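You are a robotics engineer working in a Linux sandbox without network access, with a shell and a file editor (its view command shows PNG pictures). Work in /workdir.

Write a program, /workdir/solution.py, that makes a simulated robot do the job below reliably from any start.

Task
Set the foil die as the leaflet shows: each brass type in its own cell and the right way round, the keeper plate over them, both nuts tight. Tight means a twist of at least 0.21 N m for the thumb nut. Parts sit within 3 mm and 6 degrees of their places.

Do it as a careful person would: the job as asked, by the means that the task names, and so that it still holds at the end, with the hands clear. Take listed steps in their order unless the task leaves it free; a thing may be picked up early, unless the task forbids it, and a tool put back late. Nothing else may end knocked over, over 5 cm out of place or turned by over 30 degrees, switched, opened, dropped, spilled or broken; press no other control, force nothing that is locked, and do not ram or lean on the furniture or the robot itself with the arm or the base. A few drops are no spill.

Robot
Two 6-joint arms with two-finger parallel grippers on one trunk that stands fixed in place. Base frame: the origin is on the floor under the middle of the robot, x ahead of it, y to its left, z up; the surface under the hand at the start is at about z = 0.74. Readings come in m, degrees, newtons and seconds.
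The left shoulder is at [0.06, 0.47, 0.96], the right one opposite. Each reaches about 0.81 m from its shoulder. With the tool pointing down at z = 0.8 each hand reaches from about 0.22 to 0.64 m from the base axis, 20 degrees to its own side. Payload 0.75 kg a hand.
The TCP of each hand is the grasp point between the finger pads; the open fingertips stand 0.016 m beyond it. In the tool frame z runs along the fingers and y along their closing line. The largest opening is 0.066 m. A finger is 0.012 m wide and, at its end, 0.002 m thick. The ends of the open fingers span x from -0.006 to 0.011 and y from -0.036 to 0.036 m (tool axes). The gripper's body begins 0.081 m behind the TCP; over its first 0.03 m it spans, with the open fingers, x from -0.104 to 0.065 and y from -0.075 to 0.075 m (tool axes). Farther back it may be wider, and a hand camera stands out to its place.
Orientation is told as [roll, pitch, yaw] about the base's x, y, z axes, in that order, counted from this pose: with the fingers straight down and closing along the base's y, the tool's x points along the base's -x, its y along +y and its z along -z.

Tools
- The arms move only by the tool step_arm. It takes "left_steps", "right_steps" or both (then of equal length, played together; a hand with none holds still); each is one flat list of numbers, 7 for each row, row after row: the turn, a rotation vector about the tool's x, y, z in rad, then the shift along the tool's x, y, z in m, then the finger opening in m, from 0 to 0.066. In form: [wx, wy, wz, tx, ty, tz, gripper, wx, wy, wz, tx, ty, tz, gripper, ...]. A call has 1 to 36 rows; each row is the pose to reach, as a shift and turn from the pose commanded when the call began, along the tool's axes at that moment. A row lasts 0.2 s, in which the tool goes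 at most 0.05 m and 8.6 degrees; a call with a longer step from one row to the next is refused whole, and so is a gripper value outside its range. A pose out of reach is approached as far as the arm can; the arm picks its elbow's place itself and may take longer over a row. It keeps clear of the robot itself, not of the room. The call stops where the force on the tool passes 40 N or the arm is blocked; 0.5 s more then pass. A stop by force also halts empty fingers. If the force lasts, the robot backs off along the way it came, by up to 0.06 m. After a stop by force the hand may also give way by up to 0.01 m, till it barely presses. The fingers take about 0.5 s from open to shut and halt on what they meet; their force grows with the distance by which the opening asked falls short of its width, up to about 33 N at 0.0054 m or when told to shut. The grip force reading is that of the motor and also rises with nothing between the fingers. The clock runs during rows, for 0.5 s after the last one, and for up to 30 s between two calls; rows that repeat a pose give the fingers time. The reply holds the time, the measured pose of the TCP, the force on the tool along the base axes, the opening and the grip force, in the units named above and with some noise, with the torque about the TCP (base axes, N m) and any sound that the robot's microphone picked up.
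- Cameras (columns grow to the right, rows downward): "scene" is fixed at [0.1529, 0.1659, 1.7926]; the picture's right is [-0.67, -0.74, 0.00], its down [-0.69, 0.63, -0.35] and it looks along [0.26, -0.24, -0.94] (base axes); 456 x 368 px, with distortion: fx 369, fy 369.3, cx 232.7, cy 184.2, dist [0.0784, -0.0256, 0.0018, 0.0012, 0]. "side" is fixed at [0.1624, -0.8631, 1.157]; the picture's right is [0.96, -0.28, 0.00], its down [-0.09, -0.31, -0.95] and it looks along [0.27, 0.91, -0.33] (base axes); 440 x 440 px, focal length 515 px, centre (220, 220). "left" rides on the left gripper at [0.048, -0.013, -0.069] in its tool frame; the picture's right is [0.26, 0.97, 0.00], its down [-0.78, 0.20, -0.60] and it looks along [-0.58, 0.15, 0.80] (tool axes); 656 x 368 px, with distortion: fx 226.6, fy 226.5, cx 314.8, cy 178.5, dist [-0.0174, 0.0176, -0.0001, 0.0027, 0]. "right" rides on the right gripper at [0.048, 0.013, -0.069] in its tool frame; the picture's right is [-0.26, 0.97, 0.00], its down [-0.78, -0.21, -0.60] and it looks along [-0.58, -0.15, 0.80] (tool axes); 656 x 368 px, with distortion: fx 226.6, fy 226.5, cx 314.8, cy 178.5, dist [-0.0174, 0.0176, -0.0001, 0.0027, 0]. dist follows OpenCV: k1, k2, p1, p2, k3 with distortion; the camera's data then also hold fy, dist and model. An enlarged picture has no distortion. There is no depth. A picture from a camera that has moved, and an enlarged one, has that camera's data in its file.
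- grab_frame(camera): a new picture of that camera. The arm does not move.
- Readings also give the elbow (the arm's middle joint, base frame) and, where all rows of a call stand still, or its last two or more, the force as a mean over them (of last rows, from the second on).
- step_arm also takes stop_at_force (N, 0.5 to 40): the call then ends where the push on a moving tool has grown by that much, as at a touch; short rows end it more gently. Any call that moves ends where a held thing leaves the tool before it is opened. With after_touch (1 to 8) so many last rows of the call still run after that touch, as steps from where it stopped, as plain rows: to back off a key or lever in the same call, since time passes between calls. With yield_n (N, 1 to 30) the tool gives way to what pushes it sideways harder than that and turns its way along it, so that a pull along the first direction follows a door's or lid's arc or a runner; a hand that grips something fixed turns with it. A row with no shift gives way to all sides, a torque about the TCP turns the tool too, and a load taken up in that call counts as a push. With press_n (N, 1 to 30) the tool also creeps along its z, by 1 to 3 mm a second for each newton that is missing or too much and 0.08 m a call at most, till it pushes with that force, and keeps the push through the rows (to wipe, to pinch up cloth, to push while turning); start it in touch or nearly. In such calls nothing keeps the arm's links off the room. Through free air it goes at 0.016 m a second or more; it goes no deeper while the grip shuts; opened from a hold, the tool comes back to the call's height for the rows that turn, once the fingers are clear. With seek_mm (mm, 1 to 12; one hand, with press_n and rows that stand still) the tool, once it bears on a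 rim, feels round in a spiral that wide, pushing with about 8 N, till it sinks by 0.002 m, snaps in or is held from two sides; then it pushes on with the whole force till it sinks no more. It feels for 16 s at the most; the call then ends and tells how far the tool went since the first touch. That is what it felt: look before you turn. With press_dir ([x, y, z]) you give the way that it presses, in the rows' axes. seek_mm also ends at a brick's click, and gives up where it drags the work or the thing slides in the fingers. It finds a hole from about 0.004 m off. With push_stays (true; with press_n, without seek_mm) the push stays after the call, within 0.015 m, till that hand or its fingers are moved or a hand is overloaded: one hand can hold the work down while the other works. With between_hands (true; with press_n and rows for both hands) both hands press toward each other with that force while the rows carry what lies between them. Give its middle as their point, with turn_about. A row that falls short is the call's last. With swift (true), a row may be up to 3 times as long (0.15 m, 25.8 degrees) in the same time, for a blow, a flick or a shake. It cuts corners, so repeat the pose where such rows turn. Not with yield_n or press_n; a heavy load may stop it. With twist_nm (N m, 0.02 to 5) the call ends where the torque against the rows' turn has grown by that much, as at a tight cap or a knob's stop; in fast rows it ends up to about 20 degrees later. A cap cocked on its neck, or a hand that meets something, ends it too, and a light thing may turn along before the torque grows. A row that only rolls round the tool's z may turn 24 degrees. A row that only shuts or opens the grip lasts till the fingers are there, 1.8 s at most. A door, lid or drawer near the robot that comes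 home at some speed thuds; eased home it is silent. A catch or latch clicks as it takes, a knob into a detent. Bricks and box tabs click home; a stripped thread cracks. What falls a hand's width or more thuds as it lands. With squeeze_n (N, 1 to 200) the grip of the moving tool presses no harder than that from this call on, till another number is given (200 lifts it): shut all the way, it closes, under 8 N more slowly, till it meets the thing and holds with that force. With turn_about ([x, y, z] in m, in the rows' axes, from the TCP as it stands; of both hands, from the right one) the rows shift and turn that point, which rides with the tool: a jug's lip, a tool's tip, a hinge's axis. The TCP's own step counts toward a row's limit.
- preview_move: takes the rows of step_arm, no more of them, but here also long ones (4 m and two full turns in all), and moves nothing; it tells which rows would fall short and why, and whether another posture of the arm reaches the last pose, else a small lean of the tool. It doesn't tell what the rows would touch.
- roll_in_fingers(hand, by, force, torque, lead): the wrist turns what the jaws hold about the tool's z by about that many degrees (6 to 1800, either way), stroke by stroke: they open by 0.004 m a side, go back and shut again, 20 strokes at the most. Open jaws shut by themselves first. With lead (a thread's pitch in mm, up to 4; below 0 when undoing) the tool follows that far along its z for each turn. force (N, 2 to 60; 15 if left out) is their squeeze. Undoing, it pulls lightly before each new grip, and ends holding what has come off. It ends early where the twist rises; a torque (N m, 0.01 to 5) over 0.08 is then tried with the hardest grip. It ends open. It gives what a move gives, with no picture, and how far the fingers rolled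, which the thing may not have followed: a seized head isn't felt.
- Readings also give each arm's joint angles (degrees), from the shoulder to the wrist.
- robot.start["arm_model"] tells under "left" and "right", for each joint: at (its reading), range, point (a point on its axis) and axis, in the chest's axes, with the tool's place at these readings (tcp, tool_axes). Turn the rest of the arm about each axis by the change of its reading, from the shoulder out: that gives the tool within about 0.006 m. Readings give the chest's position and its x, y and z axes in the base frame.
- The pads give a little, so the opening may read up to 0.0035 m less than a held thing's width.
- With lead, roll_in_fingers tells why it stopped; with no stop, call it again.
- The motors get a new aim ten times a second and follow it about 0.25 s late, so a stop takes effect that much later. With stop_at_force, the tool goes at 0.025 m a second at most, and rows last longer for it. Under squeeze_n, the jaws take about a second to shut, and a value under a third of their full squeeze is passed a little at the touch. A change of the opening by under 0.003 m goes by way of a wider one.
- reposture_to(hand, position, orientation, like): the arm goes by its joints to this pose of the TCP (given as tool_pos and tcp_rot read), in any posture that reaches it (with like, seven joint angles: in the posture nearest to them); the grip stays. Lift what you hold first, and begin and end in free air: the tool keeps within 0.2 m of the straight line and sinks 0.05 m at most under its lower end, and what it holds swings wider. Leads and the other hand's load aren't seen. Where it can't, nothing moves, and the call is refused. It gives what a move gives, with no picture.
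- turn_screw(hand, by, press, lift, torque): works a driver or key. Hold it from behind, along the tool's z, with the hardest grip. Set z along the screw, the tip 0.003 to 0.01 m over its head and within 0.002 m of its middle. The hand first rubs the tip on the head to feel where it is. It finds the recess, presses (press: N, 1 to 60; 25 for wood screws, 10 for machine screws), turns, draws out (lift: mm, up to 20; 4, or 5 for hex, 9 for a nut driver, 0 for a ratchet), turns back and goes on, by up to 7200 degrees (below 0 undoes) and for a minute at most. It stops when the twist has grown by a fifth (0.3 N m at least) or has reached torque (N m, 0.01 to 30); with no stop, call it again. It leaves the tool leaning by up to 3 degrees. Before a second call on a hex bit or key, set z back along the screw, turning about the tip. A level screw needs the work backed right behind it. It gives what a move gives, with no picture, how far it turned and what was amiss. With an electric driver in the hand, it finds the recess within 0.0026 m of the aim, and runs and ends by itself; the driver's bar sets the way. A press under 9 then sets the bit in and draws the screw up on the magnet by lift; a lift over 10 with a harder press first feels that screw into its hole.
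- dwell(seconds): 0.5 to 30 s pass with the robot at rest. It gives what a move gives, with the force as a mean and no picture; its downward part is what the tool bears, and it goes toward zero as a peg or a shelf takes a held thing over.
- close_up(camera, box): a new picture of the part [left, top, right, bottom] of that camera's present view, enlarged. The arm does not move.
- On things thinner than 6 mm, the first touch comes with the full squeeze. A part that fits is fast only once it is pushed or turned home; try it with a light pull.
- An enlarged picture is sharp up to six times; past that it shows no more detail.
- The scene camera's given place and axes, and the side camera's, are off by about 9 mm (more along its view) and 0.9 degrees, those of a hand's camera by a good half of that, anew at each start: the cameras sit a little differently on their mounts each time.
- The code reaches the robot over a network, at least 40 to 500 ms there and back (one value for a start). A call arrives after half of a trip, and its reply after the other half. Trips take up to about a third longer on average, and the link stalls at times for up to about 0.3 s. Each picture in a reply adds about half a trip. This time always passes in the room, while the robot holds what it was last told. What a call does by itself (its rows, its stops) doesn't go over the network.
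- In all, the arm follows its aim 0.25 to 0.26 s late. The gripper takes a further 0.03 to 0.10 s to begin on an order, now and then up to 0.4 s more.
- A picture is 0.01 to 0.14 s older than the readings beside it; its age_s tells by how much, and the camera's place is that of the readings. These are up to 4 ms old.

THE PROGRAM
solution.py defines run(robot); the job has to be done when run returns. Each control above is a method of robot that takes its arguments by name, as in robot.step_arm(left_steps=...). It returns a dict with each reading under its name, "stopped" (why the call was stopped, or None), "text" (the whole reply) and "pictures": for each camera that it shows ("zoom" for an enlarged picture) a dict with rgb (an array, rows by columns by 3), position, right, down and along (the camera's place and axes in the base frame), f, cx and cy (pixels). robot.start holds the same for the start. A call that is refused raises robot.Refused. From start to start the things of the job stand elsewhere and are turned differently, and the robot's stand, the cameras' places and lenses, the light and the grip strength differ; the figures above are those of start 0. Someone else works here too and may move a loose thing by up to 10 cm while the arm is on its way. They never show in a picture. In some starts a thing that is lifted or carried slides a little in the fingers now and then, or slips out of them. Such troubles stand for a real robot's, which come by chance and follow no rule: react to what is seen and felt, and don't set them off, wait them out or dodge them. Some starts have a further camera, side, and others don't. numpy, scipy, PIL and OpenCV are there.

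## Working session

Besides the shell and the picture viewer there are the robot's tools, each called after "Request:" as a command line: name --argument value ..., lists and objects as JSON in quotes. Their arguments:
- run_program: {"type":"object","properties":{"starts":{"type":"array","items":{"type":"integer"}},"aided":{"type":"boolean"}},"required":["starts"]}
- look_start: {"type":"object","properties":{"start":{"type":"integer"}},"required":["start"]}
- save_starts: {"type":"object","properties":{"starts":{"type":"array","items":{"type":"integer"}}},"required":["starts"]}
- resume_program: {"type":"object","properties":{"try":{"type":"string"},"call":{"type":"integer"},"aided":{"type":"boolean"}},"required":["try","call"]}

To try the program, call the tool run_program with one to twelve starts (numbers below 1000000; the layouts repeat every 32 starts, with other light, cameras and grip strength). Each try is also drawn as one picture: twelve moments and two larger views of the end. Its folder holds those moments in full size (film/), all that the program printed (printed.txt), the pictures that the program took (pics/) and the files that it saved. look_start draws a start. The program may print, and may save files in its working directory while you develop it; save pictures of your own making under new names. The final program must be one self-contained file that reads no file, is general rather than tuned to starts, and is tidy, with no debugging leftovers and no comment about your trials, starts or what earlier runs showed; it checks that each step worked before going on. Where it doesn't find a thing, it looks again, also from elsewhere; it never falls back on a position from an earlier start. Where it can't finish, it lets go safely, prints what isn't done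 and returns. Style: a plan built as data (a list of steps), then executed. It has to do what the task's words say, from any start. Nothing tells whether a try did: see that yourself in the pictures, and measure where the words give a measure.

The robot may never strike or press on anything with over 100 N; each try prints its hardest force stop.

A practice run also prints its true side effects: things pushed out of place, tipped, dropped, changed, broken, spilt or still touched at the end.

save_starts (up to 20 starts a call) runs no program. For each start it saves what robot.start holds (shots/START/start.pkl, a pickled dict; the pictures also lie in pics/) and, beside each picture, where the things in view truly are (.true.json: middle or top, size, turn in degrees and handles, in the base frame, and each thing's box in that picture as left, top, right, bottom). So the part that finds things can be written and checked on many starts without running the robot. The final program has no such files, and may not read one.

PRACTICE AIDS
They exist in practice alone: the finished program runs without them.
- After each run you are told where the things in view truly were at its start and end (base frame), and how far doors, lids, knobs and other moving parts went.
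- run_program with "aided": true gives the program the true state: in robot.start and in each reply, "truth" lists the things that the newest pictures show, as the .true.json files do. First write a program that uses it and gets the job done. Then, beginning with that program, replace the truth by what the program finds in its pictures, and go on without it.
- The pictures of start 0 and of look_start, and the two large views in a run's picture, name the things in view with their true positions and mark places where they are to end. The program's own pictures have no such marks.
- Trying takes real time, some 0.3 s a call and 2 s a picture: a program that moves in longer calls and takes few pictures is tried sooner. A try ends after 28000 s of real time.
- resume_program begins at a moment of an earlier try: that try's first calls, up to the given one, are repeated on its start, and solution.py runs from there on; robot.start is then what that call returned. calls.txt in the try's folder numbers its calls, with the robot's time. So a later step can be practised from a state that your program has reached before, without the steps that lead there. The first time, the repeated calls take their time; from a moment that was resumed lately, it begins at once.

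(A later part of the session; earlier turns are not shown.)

```bash
cd /workdir && cat src/45_type.py src/47_keeper_nut.py src/50_calibration.py src/60_bench.py
```

```text
# ---------------------------------------------------------------- the types
# A type's frame: the middle of its sole, x toward the head of its glyph, z up.

FOOT = ((-0.015, -0.008, 0), (0.015, 0.008, 0.007))
BODY = ((-0.011, -0.008, 0), (0.011, 0.008, 0.025))
FACE = 0.0265
TYPE_CORNERS = np.vstack([box_corners(*FOOT), box_corners(*BODY)])

# Outlines of the glyphs as cast (mirrored), in tenths of a mm; a slash begins a hole.
GLYPH_OUTLINES = {
    "A": "91,-18 91,18 -91,69 -91,38 -46,26 -46,-26 -91,-38 -91,-69 / 58,0 -15,-18 -15,18",
    "B": "91,15 87,34 79,46 69,55 58,59 33,59 19,54 11,46 5,38 -2,53 -13,63 -27,68 -47,69 -59,66 -68,62 -80,50 "
         "-88,34 -91,17 -91,-69 91,-69 / -62,-36 -62,13 -60,22 -52,31 -39,35 -32,35 -23,32 -16,25 -11,11 -12,-36 / "
         "18,-36 18,11 23,19 28,24 34,26 49,25 55,22 60,16 62,8 62,-36",
    "C": "-67,-51 -52,-60 -24,-68 25,-68 43,-64 56,-59 76,-44 89,-19 92,-8 90,20 85,36 76,49 63,60 47,67 41,67 "
         "32,41 46,34 52,27 58,18 61,10 61,-3 57,-16 44,-28 27,-35 8,-38 -18,-37 -31,-34 -43,-28 -52,-20 -60,-6 "
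         "-61,9 -54,25 -45,34 -28,41 -39,68 -44,69 -61,61 -73,51 -82,40 -89,25 -92,13 -90,-13 -84,-30 -77,-41",
    "I": "91,-20 91,20 -91,20 -91,-20",
    "K": "91,-37 11,-37 91,27 91,65 15,4 -91,70 -91,32 -10,-19 -26,-37 -91,-37 -91,-69 91,-69",
    "M": "91,-30 -37,0 91,30 91,69 -91,69 -91,43 44,43 -91,11 -91,-11 44,-43 -91,-43 -91,-69 91,-69",
    "N": "91,-69 91,-29 -43,38 91,38 91,69 -91,69 -91,29 42,-38 -91,-38 -91,-69",
    "R": "91,-69 91,20 87,34 82,44 73,53 59,60 50,62 30,62 21,61 2,53 -5,48 -14,31 -91,70 -91,33 -24,0 -24,-36 "
         "-91,-36 -91,-69 / 10,14 13,20 17,25 29,30 41,30 49,27 58,17 61,9 61,-36 9,-36",
    "S": "-76,-52 -70,-58 -51,-68 -44,-69 -36,-37 -47,-32 -56,-24 -62,-12 -63,11 -60,20 -54,30 -47,35 -36,36 "
         "-27,32 -19,21 -4,-33 2,-44 10,-53 20,-58 33,-62 54,-61 66,-56 79,-46 85,-36 91,-11 91,16 85,40 76,52 "
         "63,61 49,64 41,33 52,28 59,20 64,7 64,-7 61,-16 56,-23 50,-28 41,-28 33,-26 27,-20 9,40 1,53 -5,59 "
         "-18,67 -27,69 -45,69 -61,65 -77,53 -85,41 -88,30 -91,15 -91,-18 -85,-38",
    "o": "-24,-51 -10,-54 9,-54 31,-48 38,-43 47,-34 52,-24 56,-9 56,8 52,26 40,43 28,50 14,54 -10,54 -20,52 "
         "-34,46 -47,33 -54,19 -56,9 -56,-10 -49,-30 -45,-36 -35,-45 / -35,4 -30,15 -22,21 -6,24 4,25 24,20 31,15 "
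         "35,5 35,-3 32,-12 24,-20 13,-23 -11,-24 -21,-21 -31,-14 -35,-7",
    "8": "-72,-54 -62,-59 -52,-63 -32,-64 -21,-61 -11,-55 -4,-48 4,-33 10,-43 18,-52 34,-58 47,-60 63,-56 70,-52 "
         "80,-43 86,-33 90,-19 92,9 85,33 73,50 63,56 53,58 32,58 18,51 11,44 6,34 -2,45 -14,57 -23,61 -42,64 "
         "-61,60 -73,52 -82,42 -88,28 -91,17 -90,-19 -82,-42 / -62,-16 -65,-10 -65,7 -62,16 -53,24 -40,26 -20,23 "
         "-14,17 -10,9 -9,-8 -12,-16 -19,-22 -26,-26 -45,-26 -52,-24 / 20,-13 17,-6 17,6 22,16 25,19 32,22 54,20 "
         "58,18 64,11 66,4 66,-5 61,-16 58,-19 48,-23 36,-23 25,-18",
    "diamond": "92,0 0,70 -92,0 0,-70 / -35,0 0,26 35,0 0,-26",
}
GLYPHS = {name: [np.array([point.split(",") for point in loop.split()], float) / 1e4 for loop in text.split("/")]
          for name, text in GLYPH_OUTLINES.items()}
GLYPH_EDGES = {name: np.vstack([outline(loop, FACE, -1, 0.001) for loop in loops]) for name, loops in GLYPHS.items()}
# The leaflet's setting, cell by cell: the far row from left to right, then the near row.
SETTING = ["K", "S", "A", "C", "M", "I", "R", "B", "diamond", "8", "o", "N", "diamond"]
EITHER_WAY_ROUND = ("I", "N", "o", "diamond")


def box_silhouette(low, high, eye, step):
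    """The edges of a box that stand against the background as seen from `eye`."""
    sides, middle, edges = np.array([low, high]), np.add(low, high) / 2, []
    facing = np.array([eye < sides[0], eye > sides[1]])
    for axis, m, n in itertools.product(range(3), (0, 1), (0, 1)):
        i, j = (axis + 1) % 3, (axis + 2) % 3
        if facing[m, i] != facing[n, j]:
            ends = sides.copy()
            ends[:, i], ends[:, j] = sides[m, i], sides[n, j]
            edges.append(edge(*ends, middle - ends.mean(0), step, 0.0007))
    return np.vstack(edges)


def beside(view, pose, edges, corners):
    """Those edge points that lie off a convex body in the picture."""
    hull = cv2.convexHull(np.float32(view.pixels(carry(pose, corners))))
    points = view.pixels(carry(pose, edges[:, :3] - 0.03 * edges[:, 6:]))
    return edges[[cv2.pointPolygonTest(hull, u, False) < 0 for u in points.tolist()]]


def type_silhouette(view, pose):
    eye = (inv(pose) @ view.pose)[:3, 3]
    return np.vstack([beside(view, pose, box_silhouette(*box, eye, 0.0012), box_corners(*other))
                      for box, other in ((FOOT, BODY), (BODY, FOOT))])


def type_model(glyph):
    def model(view, pose):
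        face_shows = (inv(pose) @ view.pose)[2, 3] > FACE + 0.015
        return [(type_silhouette(view, pose), "warm", None)] + [(GLYPH_EDGES[glyph], "red", None)] * int(face_shows)
    return model


@functools.lru_cache(None)
def glyph_template(glyph, cell):
    return drawing((0.01, 0.0072), cell, 0, [(loop, float(k == 0)) for k, loop in enumerate(GLYPHS[glyph])])


def glyph_likeness(view, pose, glyph):
    """How well the picture shows this glyph on a type at this pose; 1 at best."""
    cell = 0.00025
    face = view.plan("red", pose @ shift(z=FACE), (0.01, 0.0072), cell)
    return float(cv2.matchTemplate(face, glyph_template(glyph, cell), cv2.TM_CCOEFF_NORMED)[0, 0])


def read_type(view, guess, room, glyphs=tuple(GLYPHS), yaws=np.arange(0, 360, 10) * DEG, doubt=spread(3, 1.5, 0.5, 8)):
    """The type within `room` of a guessed pose: its likeness, glyph and fit."""
    cell, matches = 0.0006, []
    for yaw in yaws:
        face = guess @ turn(2, yaw) @ shift(z=FACE)
        plan = view.plan("red", face, np.add((0.01, 0.0072), room), cell)
        for glyph in glyphs:
            score, offset = best_match(plan, glyph_template(glyph, cell), cell)
            matches.append((score, glyph, face @ shift(*offset, -FACE)))
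    matches.sort(key=lambda match: -match[0])
    results, tried = [], []
    for score, glyph, pose in matches:
        if len(tried) == 4 or score < matches[0][0] - 0.2:
            break
        if not any(glyph == other and pose[:3, 0] @ ahead > 0.8 for other, ahead in tried):
            tried.append((glyph, pose[:3, 0]))
            fit = Fit([view], pose, type_model(glyph), doubt, view.reaches(pose, 0.0012))
            results.append((glyph_likeness(view, fit.pose, glyph), glyph, fit))
    return max(results, key=lambda result: result[0])


# ---------------------------------------------------------------- the keeper and the nuts
# The keeper's frame: the middle of its top face, x toward the long window. A nut's: the middle of its sole.

KEEPER_HALF, KEEPER_THICKNESS, RAIL_HEIGHT = (0.054, 0.138), 0.0035, 0.014
WINDOWS = [rectangle(0.031, 0, 0.0124, 0.0795), rectangle(-0.031, 0, 0.0124, 0.0497)]
PLATE = ((-KEEPER_HALF[0], -KEEPER_HALF[1], -KEEPER_THICKNESS), (*KEEPER_HALF, 0))
HANDLE = ((-0.007, -0.016, 0), (0.007, 0.016, 0.01))
RACK = ((-0.058, -0.106, 0), (0.058, 0.106, RAIL_HEIGHT))
KEEPER_WEIGHT = 2.3
NUT_RADIUS, NUT_HEIGHT, PITCH = 0.014, 0.02, 0.00125
NUT = ((-0.0125, -0.0125, 0), (0.0125, 0.0125, NUT_HEIGHT))
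NUT_EDGES = np.vstack([ring(0, 0, NUT_HEIGHT, 0.01293, -1, 48), ring(0, 0, NUT_HEIGHT, 0.0045, 1)])


def keeper_model(view, pose):
    """The plate's outline and windows: the lower edge of each wall that faces the camera, else the upper one."""
    eye, edges = (inv(pose) @ view.pose)[:3, 3], []
    for corners, sign in ((rectangle(0, 0, *KEEPER_HALF), 1), (WINDOWS[0], -1), (WINDOWS[1], -1)):
        rim = outline(corners, 0, sign, 0.004, 0.003)
        rim[:, 2] -= KEEPER_THICKNESS * (((eye - rim[:, :3]) * rim[:, 6:]).sum(1) > 0)
        edges.append(rim)
    return [(np.vstack(edges), "blue", None)]


def search_keeper(view, guess, room, yaws, doubt=spread(5, 5, 1, 3)):
    cell = 0.002
    template = drawing(np.add(KEEPER_HALF, 0.008), cell, 1,
                       [(rectangle(0, 0, *KEEPER_HALF), 0)] + [(window, 0.7) for window in WINDOWS])
    starts = match_turned(view, "cool", guess, np.add(KEEPER_HALF, room) + 0.008, cell, template, yaws, border=80)
    return max((Fit([view], pose, keeper_model, doubt, view.reaches(pose, 0.005)) for _, pose in starts[:3]),
               key=lambda fit: fit.count)


def read_nut(view, guess, room, doubt=spread(3, 1.5, 0.5, 0.1)):
    """The nut within `room` of a guessed pose: its likeness and fit."""
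    cell = 0.0005
    template = drawing((0.016, 0.016), cell, 0, [(NUT_EDGES[:48, :2], 1), (NUT_EDGES[48:, :2], 0)])
    score, face = match_turned(view, "red", guess @ shift(z=NUT_HEIGHT), np.add((0.016, 0.016), room), cell,
                               template, [0])[0]
    pose = face @ shift(z=-NUT_HEIGHT)
    return score, Fit([view], pose, lambda *_: [(NUT_EDGES, "red", None)], doubt, view.reaches(pose, 0.0015))


# ---------------------------------------------------------------- calibration

def finger_model(opening):
    """The fingertips' outline as the hand's camera sees it, in the tool frame."""
    y = opening / 2
    one = np.vstack([edge((0.009, y + 0.0016, 0.016), (0.0132, y + 0.0098, -0.004), (0.3, 1, 0.3), 0.0015, 0.001),
                     edge((-0.001, y, 0.016), (-0.0073, y + 0.00174, -0.004), (-0.5, -1, 0), 0.0015, 0.001),
                     edge((-0.001, y, 0.016), (0.009, y, 0.016), (0, -1, 0.5), 0.0008, 0.001)])
    edges = np.vstack([one, one * np.tile((1, -1, 1), 3)])
    return lambda view, pose: [(edges, "blue", np.zeros_like(view.hidden))]


def calibrate_fingers(arm):
    """Finds where the fingertips truly are as seen from the hand's camera, against the mat."""
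    view = arm.look(carry(arm.tool(), finger_points(OPEN)[:, :2].reshape(-1, 3)), 0.012)
    model = finger_model(arm.reading("opening"))
    steps = (-0.006, 0, 0.006)
    fits = [Fit([view], view.pose @ shift(x, y, z) @ inv(arm.told_mount), model, spread(10, 10, 0.5, 0.5),
                (24, 14, 8, 4, 2)) for x in steps for y in steps for z in steps]
    best = max(fits, key=lambda fit: fit.count)
    dbg('fingers', arm.side, best.count, best.share, to_twist(inv(view.pose) @ best.pose @ arm.told_mount) * 1000)
    if best.share < 0.6:
        raise Trouble(f"the {arm.side} fingertips are not seen")
    arm.tool_in_camera = inv(view.pose) @ best.pose


def fit_joints(arm, die, sightings):
    """Fits the arm's errors to sightings of the die; gives each sighting's misfit in standard deviations."""
    doubt = np.r_[spread(15, 8, 0.7, 1.5), np.array([2, 1.5, 1.5, 3, 3, 3]) * DEG, spread(6, 6, 0.6, 0.6)]

    def residual(errors):
        arm.set_errors(errors)
        misses = [scale @ to_twist(inv(die) @ arm.camera(q) @ seen) for q, seen, scale in sightings]
        return np.r_[np.ravel(misses), errors / doubt]

    errors = least_squares(residual, arm.errors, 5, soft=3)
    return norm(residual(errors)[:-18].reshape(-1, 6), axis=1)


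def sighting(arm, view, fit):
    doubt = inv(fit.weight) + np.diag(spread(0.4, 0.4, 0.15, 0.12) ** 2)
    return arm.q, inv(view.pose) @ fit.pose, np.linalg.cholesky(inv(doubt)).T


# ---------------------------------------------------------------- the bench

HOVER = 0.05
TABLE_MIDDLE, TABLE_HALF = (0.47, 0), (0.29, 0.62)
PLATFORM = ((-0.5, -1, 0), (0.175, 1, 0.85))


class Part:
    """A loose thing: the boxes that it fills, where it was last seen, and whether it is in its place."""

    def __init__(self, name, boxes):
        self.name, self.boxes = name, boxes
        self.pose, self.done = None, False
        self.points = np.array([point for low, high in boxes for point in itertools.product(
            *(np.linspace(a, b, int((b - a) / 0.025) + 2) for a, b in zip(low, high)))])


class Obstacles:
    """Boxes, each given with the pose of its body."""

    def __init__(self, bodies):
        boxes = [(pose, np.array(box)) for pose, boxes in bodies for box in boxes]
        self.inverses = inv(np.array([pose @ shift(*box.mean(0)) for pose, box in boxes]))
        self.halves = np.array([(box[1] - box[0]) / 2 for _, box in boxes])

    def gap(self, points):
        """The least distance of these points from any box."""
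        local = points @ self.inverses[:, :3, :3].transpose(0, 2, 1) + self.inverses[:, None, :3, 3]
        beyond = abs(local) - self.halves[:, None]
        return (norm(np.maximum(beyond, 0), axis=2) + np.minimum(beyond.max(2), 0)).min()


class Bench:
    """What is known of the bench, and the looks and free moves that all steps share."""

    def __init__(self, robot):
        self.robot = robot
        self.arms = [Arm(robot, side) for side in SIGN]
        self.scene = camera_pose(robot.start["pictures"]["scene"])
        self.die, self.fixed = None, [(np.eye(4), [PLATFORM, ((-1, -1, 0), (2, 1, TABLE))])]
        self.types = [Part(glyph, [FOOT, BODY, ((-0.009, -0.007, 0.02), (0.009, 0.007, FACE))]) for glyph in SETTING]
        self.nuts = [Part("nut", [NUT]) for _ in STUDS]
        self.keeper = Part("keeper", [PLATE, HANDLE])
        self.working, self.load, self.hold = None, None, None

    def lying(self, but=None):
        """The parts whose places are known and that no hand holds."""
        return [part for part in self.types + self.nuts + [self.keeper]
                if part.pose is not None and part not in (but, self.load)]

    def obstacles(self, but=None):
        return Obstacles(self.fixed + [(part.pose, part.boxes) for part in self.lying(but)])

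    def park(self, arm):
        q = arm.joints(shift(0.3, 0.58 * SIGN[arm.side], 0.95) @ leaning(0, 10 * DEG))
        if self.die is None:
            arm.reposture(q)
        else:
            self.travel(arm, q)
        self.working = None

    def travel(self, arm, q, hold=2):
        """Swings an arm to joint angles in an arc that clears everything; the other arm makes room first."""
        if self.working not in (None, arm):
            self.park(self.working)
        self.working = arm
        points, obstacles = hand_points(max(arm.opening, 0.02)), self.obstacles()
        if self.load:
            points = np.vstack([points, carry(inv(self.hold), self.load.points)])
        need = min(0.025, *(obstacles.gap(carry(arm.tool(end), points)) - 0.002 for end in (arm.q, q)))
        for rise in (0, 2, 4, 7, 11, 16, 23, 32):
            path = arm.arc(q, rise * DEG)
            if all(obstacles.gap(carry(arm.tool(way), points)) > need for way in path):
                return arm.follow(path, hold)
        raise Trouble(f"no free way for the {arm.side} arm")

    def stands(self, arm, target, distances, room):
        """Viewpoints on a target that leave the open hand this much room."""
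        obstacles = self.obstacles()
        return [(q, slant) for q, slant in arm.viewpoints(target, distances)
                if obstacles.gap(carry(arm.tool(q), hand_points(OPEN))) > room]

    def stand(self, arm, target, distance, slant):
        """The nearest viewpoint on a target with about this slant."""
        stands = self.stands(arm, target, (distance, distance + 0.06), 0.03)
        if not stands:
            raise Trouble(f"the {arm.side} hand finds no place to look from")
        return min(stands, key=lambda stand: 0.2 * norm(stand[0] - arm.q) + 2 * abs(stand[1] - slant))[0]

    def overlook(self, points=None, margin=0.0):
        """A picture from the scene camera, enlarged round these points."""
        box = View(self.robot.start["pictures"]["scene"], self.scene).box_round(points, margin)
        return View(self.robot.close_up(camera="scene", box=box)["pictures"]["zoom"], self.scene)

    def look_at(self, arm, part, margin):
        """A picture of a part from a hand's camera, with the parts before it marked as hiding."""
        view = arm.look(carry(part.pose, part.points), margin)
        for other in self.lying(part):
            if other is not self.keeper and view.distance(other.pose) < view.distance(part.pose):
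                view.hide(carry(other.pose, other.points))
        return view

    def find_die(self):
        """Parks the arms and finds the die and the keeper from above; all places then count from this die."""
        for arm in self.arms:
            self.park(arm)
        top, cell = TABLE + DIE_HEIGHT, 0.004
        for _ in range(3):
            rough = match_turned(self.overlook(), "red", flat(*TABLE_MIDDLE, top), (0.25, 0.45), cell,
                                 die_template(cell), np.arange(-20, 21, 4) * DEG, border=50)[0][1]
            view = self.overlook(carry(rough, DIE_CORNERS), 0.03)
            fit = search_die(view, rough, 0.03, np.arange(-4, 5, 2) * DEG, (1,))
            if fit.share > 0.5:
                break
        else:
            raise Trouble("the die is not found")
        self.die = flat(*view.on_level(view.pixels(fit.pose[:3, 3]), top), yaw_of(fit.pose))
        self.scene = frame(pos=(self.die - fit.pose)[:3, 3]) @ self.scene
        self.find_keeper()
        x, y = self.keeper.pose[:2, 3]
        leaflet = shift(x + 0.072, y, TABLE) @ turn(1, 24 * DEG)
        self.fixed += [(self.die, DIE_BOXES), (leaflet, [((0, -0.33, 0), (0.1, 0.33, 0.4))]),
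                       (flat(x, y, TABLE, yaw_of(self.keeper.pose)), [RACK])]

    def find_keeper(self):
        guess = flat(*carry(self.die, (0.15, 0, 0))[:2], TABLE + RAIL_HEIGHT + KEEPER_THICKNESS)
        for room in (0.08, 0.16, 0.25):
            rough = search_keeper(self.overlook(guess[:3, 3], 0.1 + room), guess, room, np.arange(-40, 41, 4) * DEG).pose
            fit = search_keeper(self.overlook(carry(rough, self.keeper.points), 0.015), rough, 0.012, (-0.03, 0, 0.03))
            dbg('find keeper', fit.count, round(fit.share, 2), mmdeg(fit.pose))
            if fit.share > 0.4:
                self.keeper.pose = fit.pose
                return
        raise Trouble("the keeper is not found")

    def calibrate(self, side):
        """Views the empty die from very different postures, and fits an arm's errors to what is seen."""
        arm = self.arms[list(SIGN).index(side)]
        calibrate_fingers(arm)
        stands = np.array([q for q, slant in self.stands(arm, self.die[:3, 3], (0.2, 0.28), 0.06) if slant < 52 * DEG])
        chosen = [stands[np.argmin(norm(stands - arm.q, axis=1))]]
        while len(chosen) < 10:
            apart = norm((stands[:, None] - chosen) * (3, 2, 2, 1, 1, 0.4), axis=2).min(1)
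            chosen.append(stands[np.argmax(apart)])
        sightings = []
        while chosen:
            self.travel(arm, chosen.pop(int(np.argmin([abs(q - arm.q).sum() for q in chosen]))))
            view = arm.look(carry(self.die, DIE_CORNERS), 0.03 if len(sightings) < 3 else 0.008)
            fit = Fit([view], self.die, die_model(), spread(10, 10, 3, 3), (12, 8, 5, 3, 2))
            if fit.share < 0.6:
                fit = search_die(view, self.die, 0.07, np.arange(-12, 13, 3) * DEG, (0.92, 1, 1.08))
            dbg('die', side, fit.count, round(fit.share, 2), mmdeg(inv(self.die) @ fit.pose))
            if fit.share > 0.6 and fit.count > 100:
                sightings.append(sighting(arm, view, fit))
                misfit = fit_joints(arm, self.die, sightings)
        if len(sightings) < 6:
            raise Trouble(f"the {side} camera does not find the die")
        dbg('misfit', misfit, arm.errors * np.repeat([1000, 1 / DEG, 1 / DEG, 1 / DEG, 1000, 1 / DEG], 3))

    def bright_spots(self, view):
        """Places on the open mat where something small stands out, the clearest first."""
        cell = 0.002
        red = view.plan("red", flat(*TABLE_MIDDLE, TABLE + 0.02), TABLE_HALF, cell, border=100)
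        red = np.log(cv2.GaussianBlur(red, (0, 0), 3) + 5)
        lift = red - cv2.morphologyEx(red, cv2.MORPH_OPEN, np.ones((25, 25)))
        rows, columns = np.nonzero((lift == cv2.dilate(lift, np.ones((13, 13)))) & (lift > 0.15))
        order = np.argsort(-lift[rows, columns])
        spots = np.column_stack([columns, rows])[order] * cell - TABLE_HALF + TABLE_MIDDLE
        fixed = Obstacles(self.fixed[1:])
        return [spot for spot in spots if fixed.gap(np.array([[*spot, TABLE + 0.008]])) > 0.002]

    def survey(self):
        """Finds the loose types and nuts from above."""
        if self.working:
            self.park(self.working)
        spots, found = self.bright_spots(self.overlook()), []
        while spots:
            view = self.overlook(np.array([*spots[0], TABLE]), 0.02)
            shown = [k == 0 or view.sees(view.pixels([*spot, TABLE + 0.02]), rim=0.03 * view.f / view.distance(self.die))
                     for k, spot in enumerate(spots)]
            for spot in itertools.compress(spots, shown):
                score, name, fit = read_type(view, flat(*spot, TABLE), 0.014)
                if score < 0.8:
                    name, (score, fit) = "nut", read_nut(view, flat(*spot, TABLE), 0.014)
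                dbg('spot', spot * 1000, name, round(score, 2), round(fit.share, 2), fit.pose[:3, 3] * 1000)
                if score > 0.8 and all(norm(fit.pose[:3, 3] - pose[:3, 3]) > 0.012 for _, pose in found):
                    found.append((name, fit.pose))
            spots = [spot for spot, seen in zip(spots, shown) if not seen]
        for part in self.types + self.nuts:
            if not part.done:
                poses = [k for k, (name, _) in enumerate(found) if name == part.name]
                part.pose = found.pop(poses[0])[1] if poses else None
```

```bash
cd /workdir && cat src/70_types.py src/80_keeper.py
```

```text
# ---------------------------------------------------------------- gripping, and setting the types

Grip = collections.namedtuple("Grip", "hold width lean cost")


def type_grips():
    """Ways to hold a type: by the ends or by the sides of its body, with the hand slanting more or less."""
    return [Grip(shift(z=0.014) @ leaning(heading * DEG, lean * DEG) @ inv(TIP), 0.022 if heading % 180 else 0.016,
                 lean * DEG, 0.3 * (heading % 180 == 0) + 0.2 * (lean < 0) + 0.5 * (abs(lean - 10) / 40) ** 2)
            for heading in (90, -90, 0, 180) for lean in (-28, -14, 0, 12, 22, 29, 35, 42, 50)]


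def nut_grips():
    return [Grip(shift(z=0.0105) @ leaning(heading * DEG, lean * DEG) @ inv(TIP), 2 * NUT_RADIUS, lean * DEG,
                 0.5 * (lean / 40) ** 2) for heading in range(0, 360, 30) for lean in (0, 10, 20, 30, 40, 50)]


FINGER_ROOM = 0.014


class Handling(Bench):
    """Picking up, putting down and passing on."""

    def grip_cost(self, arm, grip, pose, obstacles):
        """How awkward it is for an arm to hold a part at this pose; infinite where it cannot."""
        tool = pose @ grip.hold
        q = arm.joints(tool)
        if q is None or arm.joints(shift(z=HOVER) @ tool) is None:
            return np.inf
        hand = carry(tool, hand_points(grip.width + FINGER_ROOM))
        gap = min(obstacles.gap(hand), obstacles.gap(hand + 0.015 * UP))
        if gap < 0.002:
            return np.inf
        return 0.002 * max(0, 40 - q[2] / DEG) ** 2 + 50 * max(0, 0.008 - gap) + 0.1 * q[3] ** 2 + 0.02 * q[5] ** 2

    def free_spots(self, part):
        """Open places on the mat for putting a part down: one that both arms reach, and one near each."""
        obstacles = Obstacles(self.fixed[1:] + [(other.pose, other.boxes) for other in self.lying(part)])
        grid = np.array([(x, y, TABLE + 0.005) for x in np.arange(0.26, 0.47, 0.02) for y in np.arange(-0.4, 0.41, 0.02)])
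        crowding = np.array([6 * max(0, 0.06 - obstacles.gap(point[None])) for point in grid])
        return [grid[np.argmin(norm(grid[:, :2] - wish, axis=1) + crowding), :2]
                for wish in ((0.3, 0), (0.33, 0.18), (0.33, -0.18))]

    def route(self, part, grips, final_cost, rests):
        """The first move of the cheapest way to a part's place: arm, grip, and where to put it down (None: there)."""
        options = list(itertools.product(self.arms, grips))
        obstacles = self.obstacles(part)

        def costs(pose):
            return np.array([grip.cost / 2 + self.grip_cost(arm, grip, pose, obstacles) for arm, grip in options])

        first, last = costs(part.pose), np.array([final_cost(*option) for option in options])
        if (first + last).min() < 1.5:
            return *options[np.argmin(first + last)], None
        stops = [flat(*spot, TABLE) @ rest for spot in self.free_spots(part) for rest in rests]
        at_stops = np.array([costs(stop) for stop in stops])
        onward = 1.5 + (at_stops + last).min(1)
        onward = np.minimum(onward, 1.5 + ((at_stops[:, None] + at_stops).min(2) + onward).min(1))
        total = np.vstack([first + at_stops + onward[:, None], first + last])
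        if np.isinf(total.min()):
            raise Trouble(f"no hand can bring the {part.name} to its place")
        stop, option = np.unravel_index(total.argmin(), total.shape)
        return *options[option], (stops + [None])[stop]

    def refind(self, arm, part):
        """Measures a part's pose from the hand above it."""
        for room in (0.012, 0.04):
            view = self.look_at(arm, part, room)
            if part is self.keeper:
                fit = Fit([view], part.pose, keeper_model, spread(4, 2, 0.5, 2), (12, 8, 5, 3, 2))
                score = 2 * fit.share
            elif part in self.nuts:
                score, fit = read_nut(view, part.pose, room)
            else:
                score, _, fit = read_type(view, part.pose, room, (part.name,))
            dbg('refind', part.name, round(score, 2), fit.count, round(fit.share, 2), mmdeg(inv(part.pose) @ fit.pose))
            keep('refind ' + part.name, view, fit.pose)
            if score > 0.8:
                flipped = part.name in EITHER_WAY_ROUND and fit.pose[:3, 0] @ part.pose[:3, 0] < 0
                part.pose = fit.pose @ turn(2, np.pi * flipped)
                return
        part.pose = None
        raise Trouble(f"the {part.name} is not where it was")

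    def check_grip(self, arm, width):
        if abs(arm.reading("opening") - (width - 0.0015)) > 0.003:
            raise Trouble(f"the {self.load.name} is not in the {arm.side} hand")

    def pick_up(self, arm, part, grip):
        arm.opening = grip.width + FINGER_ROOM
        self.travel(arm, arm.joints(shift(z=HOVER) @ part.pose @ grip.hold))
        self.refind(arm, part)
        if np.isinf(self.grip_cost(arm, grip, part.pose, self.obstacles(part))):
            raise Trouble(f"the {part.name} needs another grip")
        pose = part.pose @ grip.hold
        arm.glide(shift(z=0.025) @ pose, pose, step=0.006)
        arm.settle(pose, 0.0015, 2)
        dbg('at grip', mmdeg(inv(part.pose) @ arm.tool() @ inv(grip.hold)))
        arm.set_opening(0)
        dbg('gripped', arm.reading("opening"), arm.reading("grip_force"))
        self.load, self.hold = part, inv(part.pose) @ arm.tool()
        self.check_grip(arm, grip.width)
        arm.weight = KEEPER_WEIGHT * (part is self.keeper)
        arm.glide(shift(z=HOVER) @ arm.tool(), step=0.008, hold=2)
        self.check_grip(arm, grip.width)

    def load_pose(self, arm):
        return arm.tool() @ inv(self.hold)

    def measure_hold(self, arm):
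        """Measures how the part sits in the fingers."""
        part = self.load
        part.pose = self.load_pose(arm)
        view = self.look_at(arm, part, 0.004)
        if part is self.keeper:
            score, fit = 0, Fit([view], part.pose, keeper_model, spread(2, 2, 2, 1), (12, 8, 5, 3, 2))
        elif part in self.nuts:
            score, fit = read_nut(view, part.pose, 0.005, spread(2, 2, 3, 0.1))
        else:
            score, _, fit = read_type(view, part.pose, 0.005, (part.name,), (0,), spread(2, 2, 3, 2))
        dbg('hold', part.name, round(score, 2), fit.count, round(fit.share, 2), mmdeg(inv(part.pose) @ fit.pose), arm.reading("opening"))
        keep('hold ' + part.name, view, fit.pose)
        if fit.share > 0.4:
            self.hold = inv(fit.pose) @ arm.tool()

    def let_go(self, arm, width):
        """Opens the fingers and draws the hand up."""
        self.load.pose = self.load_pose(arm)
        arm.set_opening(width + 0.008)
        self.load, arm.weight = None, 0
        arm.glide(shift(z=0.015) @ arm.tool(), shift(z=0.04) @ arm.tool(), step=0.007, hold=2)

    def put_down(self, arm, grip, pose):
        self.travel(arm, arm.joints(shift(z=HOVER) @ pose @ self.hold, 0))
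        self.measure_hold(arm)
        arm.glide(shift(z=0.006) @ pose @ self.hold, step=0.008, hold=0)
        arm.glide(shift(z=-0.002) @ pose @ self.hold, step=0.003, free=False)
        dbg('put', mmdeg(inv(pose) @ self.load_pose(arm)))
        part = self.load
        self.let_go(arm, grip.width)
        part.pose = flat(*part.pose[:2, 3], TABLE, yaw_of(part.pose))


class Typesetting(Handling):
    def seat(self, cell):
        return self.die @ shift(*CELLS[cell], -CELL_DEPTH)

    def entry(self, arm, aside, height, slant):
        """A type's pose over its seat, slanting so that its corner toward the robot and the arm's side is lowest."""
        sign = SIGN[arm.side]
        return (shift(-aside, sign * aside, CELL_DEPTH + height) @ turn(0, -sign * slant * 7 * DEG)
                @ turn(1, -slant * 4 * DEG))

    def setting_cost(self, arm, grip, cell, obstacles):
        """Types go in held by their ends, with the hand's camera on the arm's own side."""
        sign, side = SIGN[arm.side], grip.hold[1, 0]
        if not 0 <= grip.lean < 36 * DEG or abs(side) < 0.5 or (side * sign < 0 and SETTING[cell] not in EITHER_WAY_ROUND):
            return np.inf
        neighbour = carry(self.seat(cell), (0, sign * CELL_PITCH, 0))
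        crowded = any(part.done and norm(part.pose[:3, 3] - neighbour) < 0.005 for part in self.types)
        pose = self.seat(cell) @ shift(z=0.003) @ turn(2, np.pi * (side * sign < 0))
        return (grip.cost / 2 + self.grip_cost(arm, grip, pose, obstacles)
                + crowded * (max(0, grip.lean / DEG - 12) / 8) ** 2)

    def measure_die(self, arm):
        """The die's pose as this arm sees it from where it is now."""
        view = arm.look(carry(self.die, DIE_CORNERS), 0)
        for part in self.lying(self.keeper) + [self.load] * bool(self.load):
            view.hide(carry(part.pose, part.points))
        fit = Fit([view], self.die, die_model(), spread(1, 1, 0.25, 0.25), (6, 4, 3, 2))
        dbg('die', fit.count, round(fit.share, 2), mmdeg(inv(self.die) @ fit.pose))
        keep('die', view, fit.pose)
        return fit.pose if fit.share > 0.4 else self.die

    def insert(self, arm, grip, cell):
        """Dips the type's lowest corner into the cell, slides it to the walls, and rights it as it sinks."""
        part = self.load
        if (self.hold[1, 0] * SIGN[arm.side]) < 0:
            self.hold = turn(2, np.pi) @ self.hold
        self.travel(arm, arm.joints(self.seat(cell) @ self.entry(arm, 0, 0.034, 1) @ self.hold, 0))
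        self.measure_hold(arm)
        seat = self.measure_die(arm) @ inv(self.die) @ self.seat(cell)

        def tool(aside, height, slant):
            return seat @ self.entry(arm, aside * MM, height * MM, slant) @ self.hold

        arm.glide(tool(-1.2, 22, 1), tool(-1.2, 5, 1), step=0.005, hold=3)
        dbg('entry', mmdeg(inv(seat) @ self.load_pose(arm)))
        arm.settle(tool(-1.2, 5, 1), 0.0013)
        dbg('entry', mmdeg(inv(seat) @ self.load_pose(arm)))
        arm.glide(tool(-1.2, -1.5, 1), step=0.002, free=False)
        dbg('down ', mmdeg(inv(seat) @ self.load_pose(arm)), arm.reading("contact_force"))
        arm.glide(tool(1.6, -4, 1), step=0.001, free=False)
        dbg('slide', mmdeg(inv(seat) @ self.load_pose(arm)), arm.reading("contact_force"))
        arm.glide(tool(0.6, -7, 0.4), tool(0, -9, 0), step=0.002, free=False)
        dbg('home ', mmdeg(inv(seat) @ self.load_pose(arm)), arm.reading("contact_force"))
        if (inv(seat) @ self.load_pose(arm))[2, 3] > 0.005:
            arm.glide(tool(0, 30, 0), step=0.005)
            return False
        self.let_go(arm, grip.width)
        part.pose = seat
        view = self.look_at(arm, part, 0.006)
        score, _, fit = read_type(view, seat, 0.005, (part.name,), (0,), spread(2, 3, 3, 2))
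        dbg('seated', part.name, round(score, 2), fit.count, round(fit.share, 2), mmdeg(inv(seat) @ fit.pose))
        keep('seated ' + part.name, view, fit.pose)
        part.pose, part.done = self.seat(cell), True
        return True

    def set_type(self, cell):
        if not any(part.name == SETTING[cell] and not part.done and part.pose is not None for part in self.types):
            self.survey()
        part = next((part for part in self.types if part.name == SETTING[cell] and not part.done and part.pose is not None), None)
        if part is None:
            raise Trouble(f"the {SETTING[cell]} is not found")
        for _ in range(5):
            obstacles = Obstacles(self.fixed)
            arm, grip, stop = self.route(part, type_grips(), lambda a, g: self.setting_cost(a, g, cell, obstacles),
                                         [turn(2, yaw * DEG) for yaw in range(0, 360, 20)])
            dbg('MOVE', part.name, arm.side, 'lean', round(grip.lean / DEG), grip.width, part.pose[:2, 3], None if stop is None else (stop[:2, 3], round(yaw_of(stop) / DEG)))
            self.pick_up(arm, part, grip)
            if stop is not None:
                self.put_down(arm, grip, stop)
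            else:
                for _ in range(3):
                    if self.insert(arm, grip, cell):
                        return
                raise Trouble("does not go in")


# ---------------------------------------------------------------- the keeper

def keeper_grips():
    """Ways to hold the keeper by the ends of its handle."""
    return [Grip(shift(z=0.005) @ leaning(0, lean * DEG) @ inv(TIP), 0.032, lean * DEG, (lean / 40) ** 2)
            for lean in (18, 24, 30, 34, 38, 42, 45)]


# Where to aim, in mm, try after try, when something is to go over a stud.
SEARCH = [(0, 0), (-2, 0), (0, 2), (0, -2), (2, 0), (-2.5, 2.5), (-2.5, -2.5), (2.5, 2.5), (2.5, -2.5), (-4, 0)]


class Covering(Typesetting):
    def keeper_seat(self):
        return self.die @ shift(z=KEEPER_THICKNESS)

    def draw_keeper(self, arm, depth):
        """Hooks the shut fingers into the short window and slides the keeper toward the arm, clear of the die."""
        keeper, sign = self.keeper, SIGN[arm.side]

        def tool(x, y, z):
            tip = carry(keeper.pose, (x, y * sign, z))
            return frame(pos=tip) @ leaning(arm.heading(tip), lean) @ inv(TIP)

        def awkward(pull):
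            pose = keeper.pose @ shift(-pull[0], pull[1] * sign)
            wrist = carry(pose @ keeper_grips()[-2].hold, (0, 0, -HAND))
            gap = carry(inv(self.die) @ pose, keeper.points)[:, 0].min() - DIE_HALF[0]
            return (8 * max(0, norm(wrist - arm.shoulder) - 0.593) + 20 * max(0, 0.004 - gap) + pull[0] + 1.5 * pull[1]
                    + 8 * max(0, 0.012 - sum(pull)))

        for lean in np.arange(0, 46, 3) * DEG:
            if arm.joints(tool(-0.026, 0, 0.04), 1.6) is not None:
                break
        arm.opening = 0.04
        self.travel(arm, arm.line([tool(-0.026, 0.02, 0.05)], start=tool(-0.026, 0.02, 0.05))[0])
        self.refind(arm, keeper)
        back, aside = min(itertools.product(np.arange(0, 0.05, 0.002), np.arange(0, 0.044, 0.002)), key=awkward)
        y = min(0.042, 0.043 * aside / max(back, 0.001))
        dbg('draw lean', lean / DEG, 'pull', back, aside, y)
        arm.opening = 0
        arm.glide(tool(-0.027, 0.8 * y, 0.02), tool(-0.027, 0.8 * y, -depth))
        dbg('hooked', mmdeg(inv(keeper.pose) @ arm.tool() @ TIP), arm.reading("contact_force"))
        arm.glide(tool(-0.034, y, -depth - 0.001), tool(-0.035 - back, y + aside, -depth - 0.002), step=0.003, free=False)
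        dbg('drawn', mmdeg(inv(keeper.pose) @ arm.tool() @ TIP), arm.reading("contact_force"))
        arm.glide(*(tool(-0.03 - back, 0.9 * y + aside, z) for z in (0, 0.05)), step=0.006, hold=2)
        self.park(arm)
        self.find_keeper()

    def take_keeper(self):
        """Picks the keeper up, after drawing it into reach if need be; gives the arm and the grip."""
        for depth in (0.006, 0.006, 0.003, 0.007, 0.003):
            obstacles, over_die = self.obstacles(self.keeper), shift(z=0.01) @ self.keeper_seat()
            cost, arm, grip = min(((grip.cost + sum(self.grip_cost(arm, grip, pose, obstacles)
                                                    for pose in (self.keeper.pose, over_die)), arm, grip)
                                   for arm in self.arms for grip in keeper_grips()), key=lambda option: option[0])
            if np.isfinite(cost):
                dbg('KEEPER', arm.side, 'lean', round(grip.lean / DEG), cost)
                self.pick_up(arm, self.keeper, grip)
                return arm, grip
            self.draw_keeper(min(self.arms, key=lambda arm: norm(arm.shoulder - self.keeper.pose[:3, 3])), depth)
        raise Trouble("the keeper does not come into reach")

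    def slip_over_studs(self, arm, aim):
        """Feels one hole onto its stud, swings the other over the second stud, and lowers; False if it hangs."""
        sign = SIGN[arm.side]
        stud = self.keeper_seat() @ shift(0, sign * STUDS[0][1], STUD_HEIGHT)
        start = stud @ shift((aim[0] - 0.6) * MM, sign * (aim[1] + 0.4) * MM)

        def tool(z, slant=0.0, swing=0.0, x=0.0, y=0.0):
            return (start @ flat(x * MM, y * MM, z * MM, sign * swing * DEG) @ turn(0, -sign * slant * DEG)
                    @ shift(y=-sign * STUDS[0][1]) @ self.hold)

        def sunk():
            """How far each hole lies below the studs' tops."""
            holes = carry(inv(stud) @ self.load_pose(arm), [(0, sign * y, 0) for _, y in STUDS])
            dbg('  holes', holes[0] * 1000, holes[1] * 1000 + (0, sign * 242, 0))
            return -holes[:, 2]

        arm.glide(tool(4, 2.5))
        arm.settle(tool(4, 2.5), 0.001, 2)
        circle = [tool(-4.5, 2.5, x=2.5 * np.cos(a), y=2.5 * np.sin(a)) for a in np.arange(9) * np.pi / 4]
        arm.glide(tool(-4.5, 2.5), *circle, tool(-5.5, 2.5), step=0.003, free=False)
        if sunk()[0] > 0.002:
            start = stud
            for swing in (1, -1.4):
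                arm.glide(tool(-5, 1, -1.2 * swing), tool(-6, 0, -1.2 * swing), tool(-7, 0, 2 * swing),
                          tool(-8, 0, -3 * swing), tool(-9), step=0.0012, free=False)
                arm.glide(tool(-12), step=0.002, free=False)
                if sunk().min() > 0.007:
                    return True
                arm.glide(tool(-4, 2.5), step=0.002, free=False)
        arm.glide(tool(14), step=0.003, free=False)
        return False

    def lay_keeper(self):
        arm, grip = self.take_keeper()
        seat = self.keeper_seat()
        arm.glide(shift(z=STUD_HEIGHT + 0.02) @ seat @ self.hold, step=0.012)
        for aim in SEARCH:
            self.measure_hold(arm)
            if self.slip_over_studs(arm, aim):
                break
        else:
            raise Trouble("the keeper does not go over the studs")
        obstacles, hand = self.obstacles(), hand_points(grip.width + 0.008)
        drop = next((z for z in np.arange(1, 8) * MM if obstacles.gap(carry(shift(z=z) @ seat @ self.hold, hand)) > 0.002), 0.008)
        arm.glide(shift(z=drop) @ seat @ self.hold, step=0.002, free=False)
        dbg('release', drop, mmdeg(inv(seat) @ self.load_pose(arm)))
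        self.let_go(arm, grip.width)
        self.keeper.pose = seat
        self.travel(arm, self.stand(arm, seat[:3, 3], 0.17, 45 * DEG))
        view = self.look_at(arm, self.keeper, 0)
        fit = Fit([view], seat, keeper_model, spread(2, 5, 2, 1), (12, 8, 5, 3, 2))
        keep('laid keeper', view, fit.pose)
        dbg('laid', fit.count, round(fit.share, 2), mmdeg(inv(seat) @ fit.pose))
        self.keeper.done = True
```

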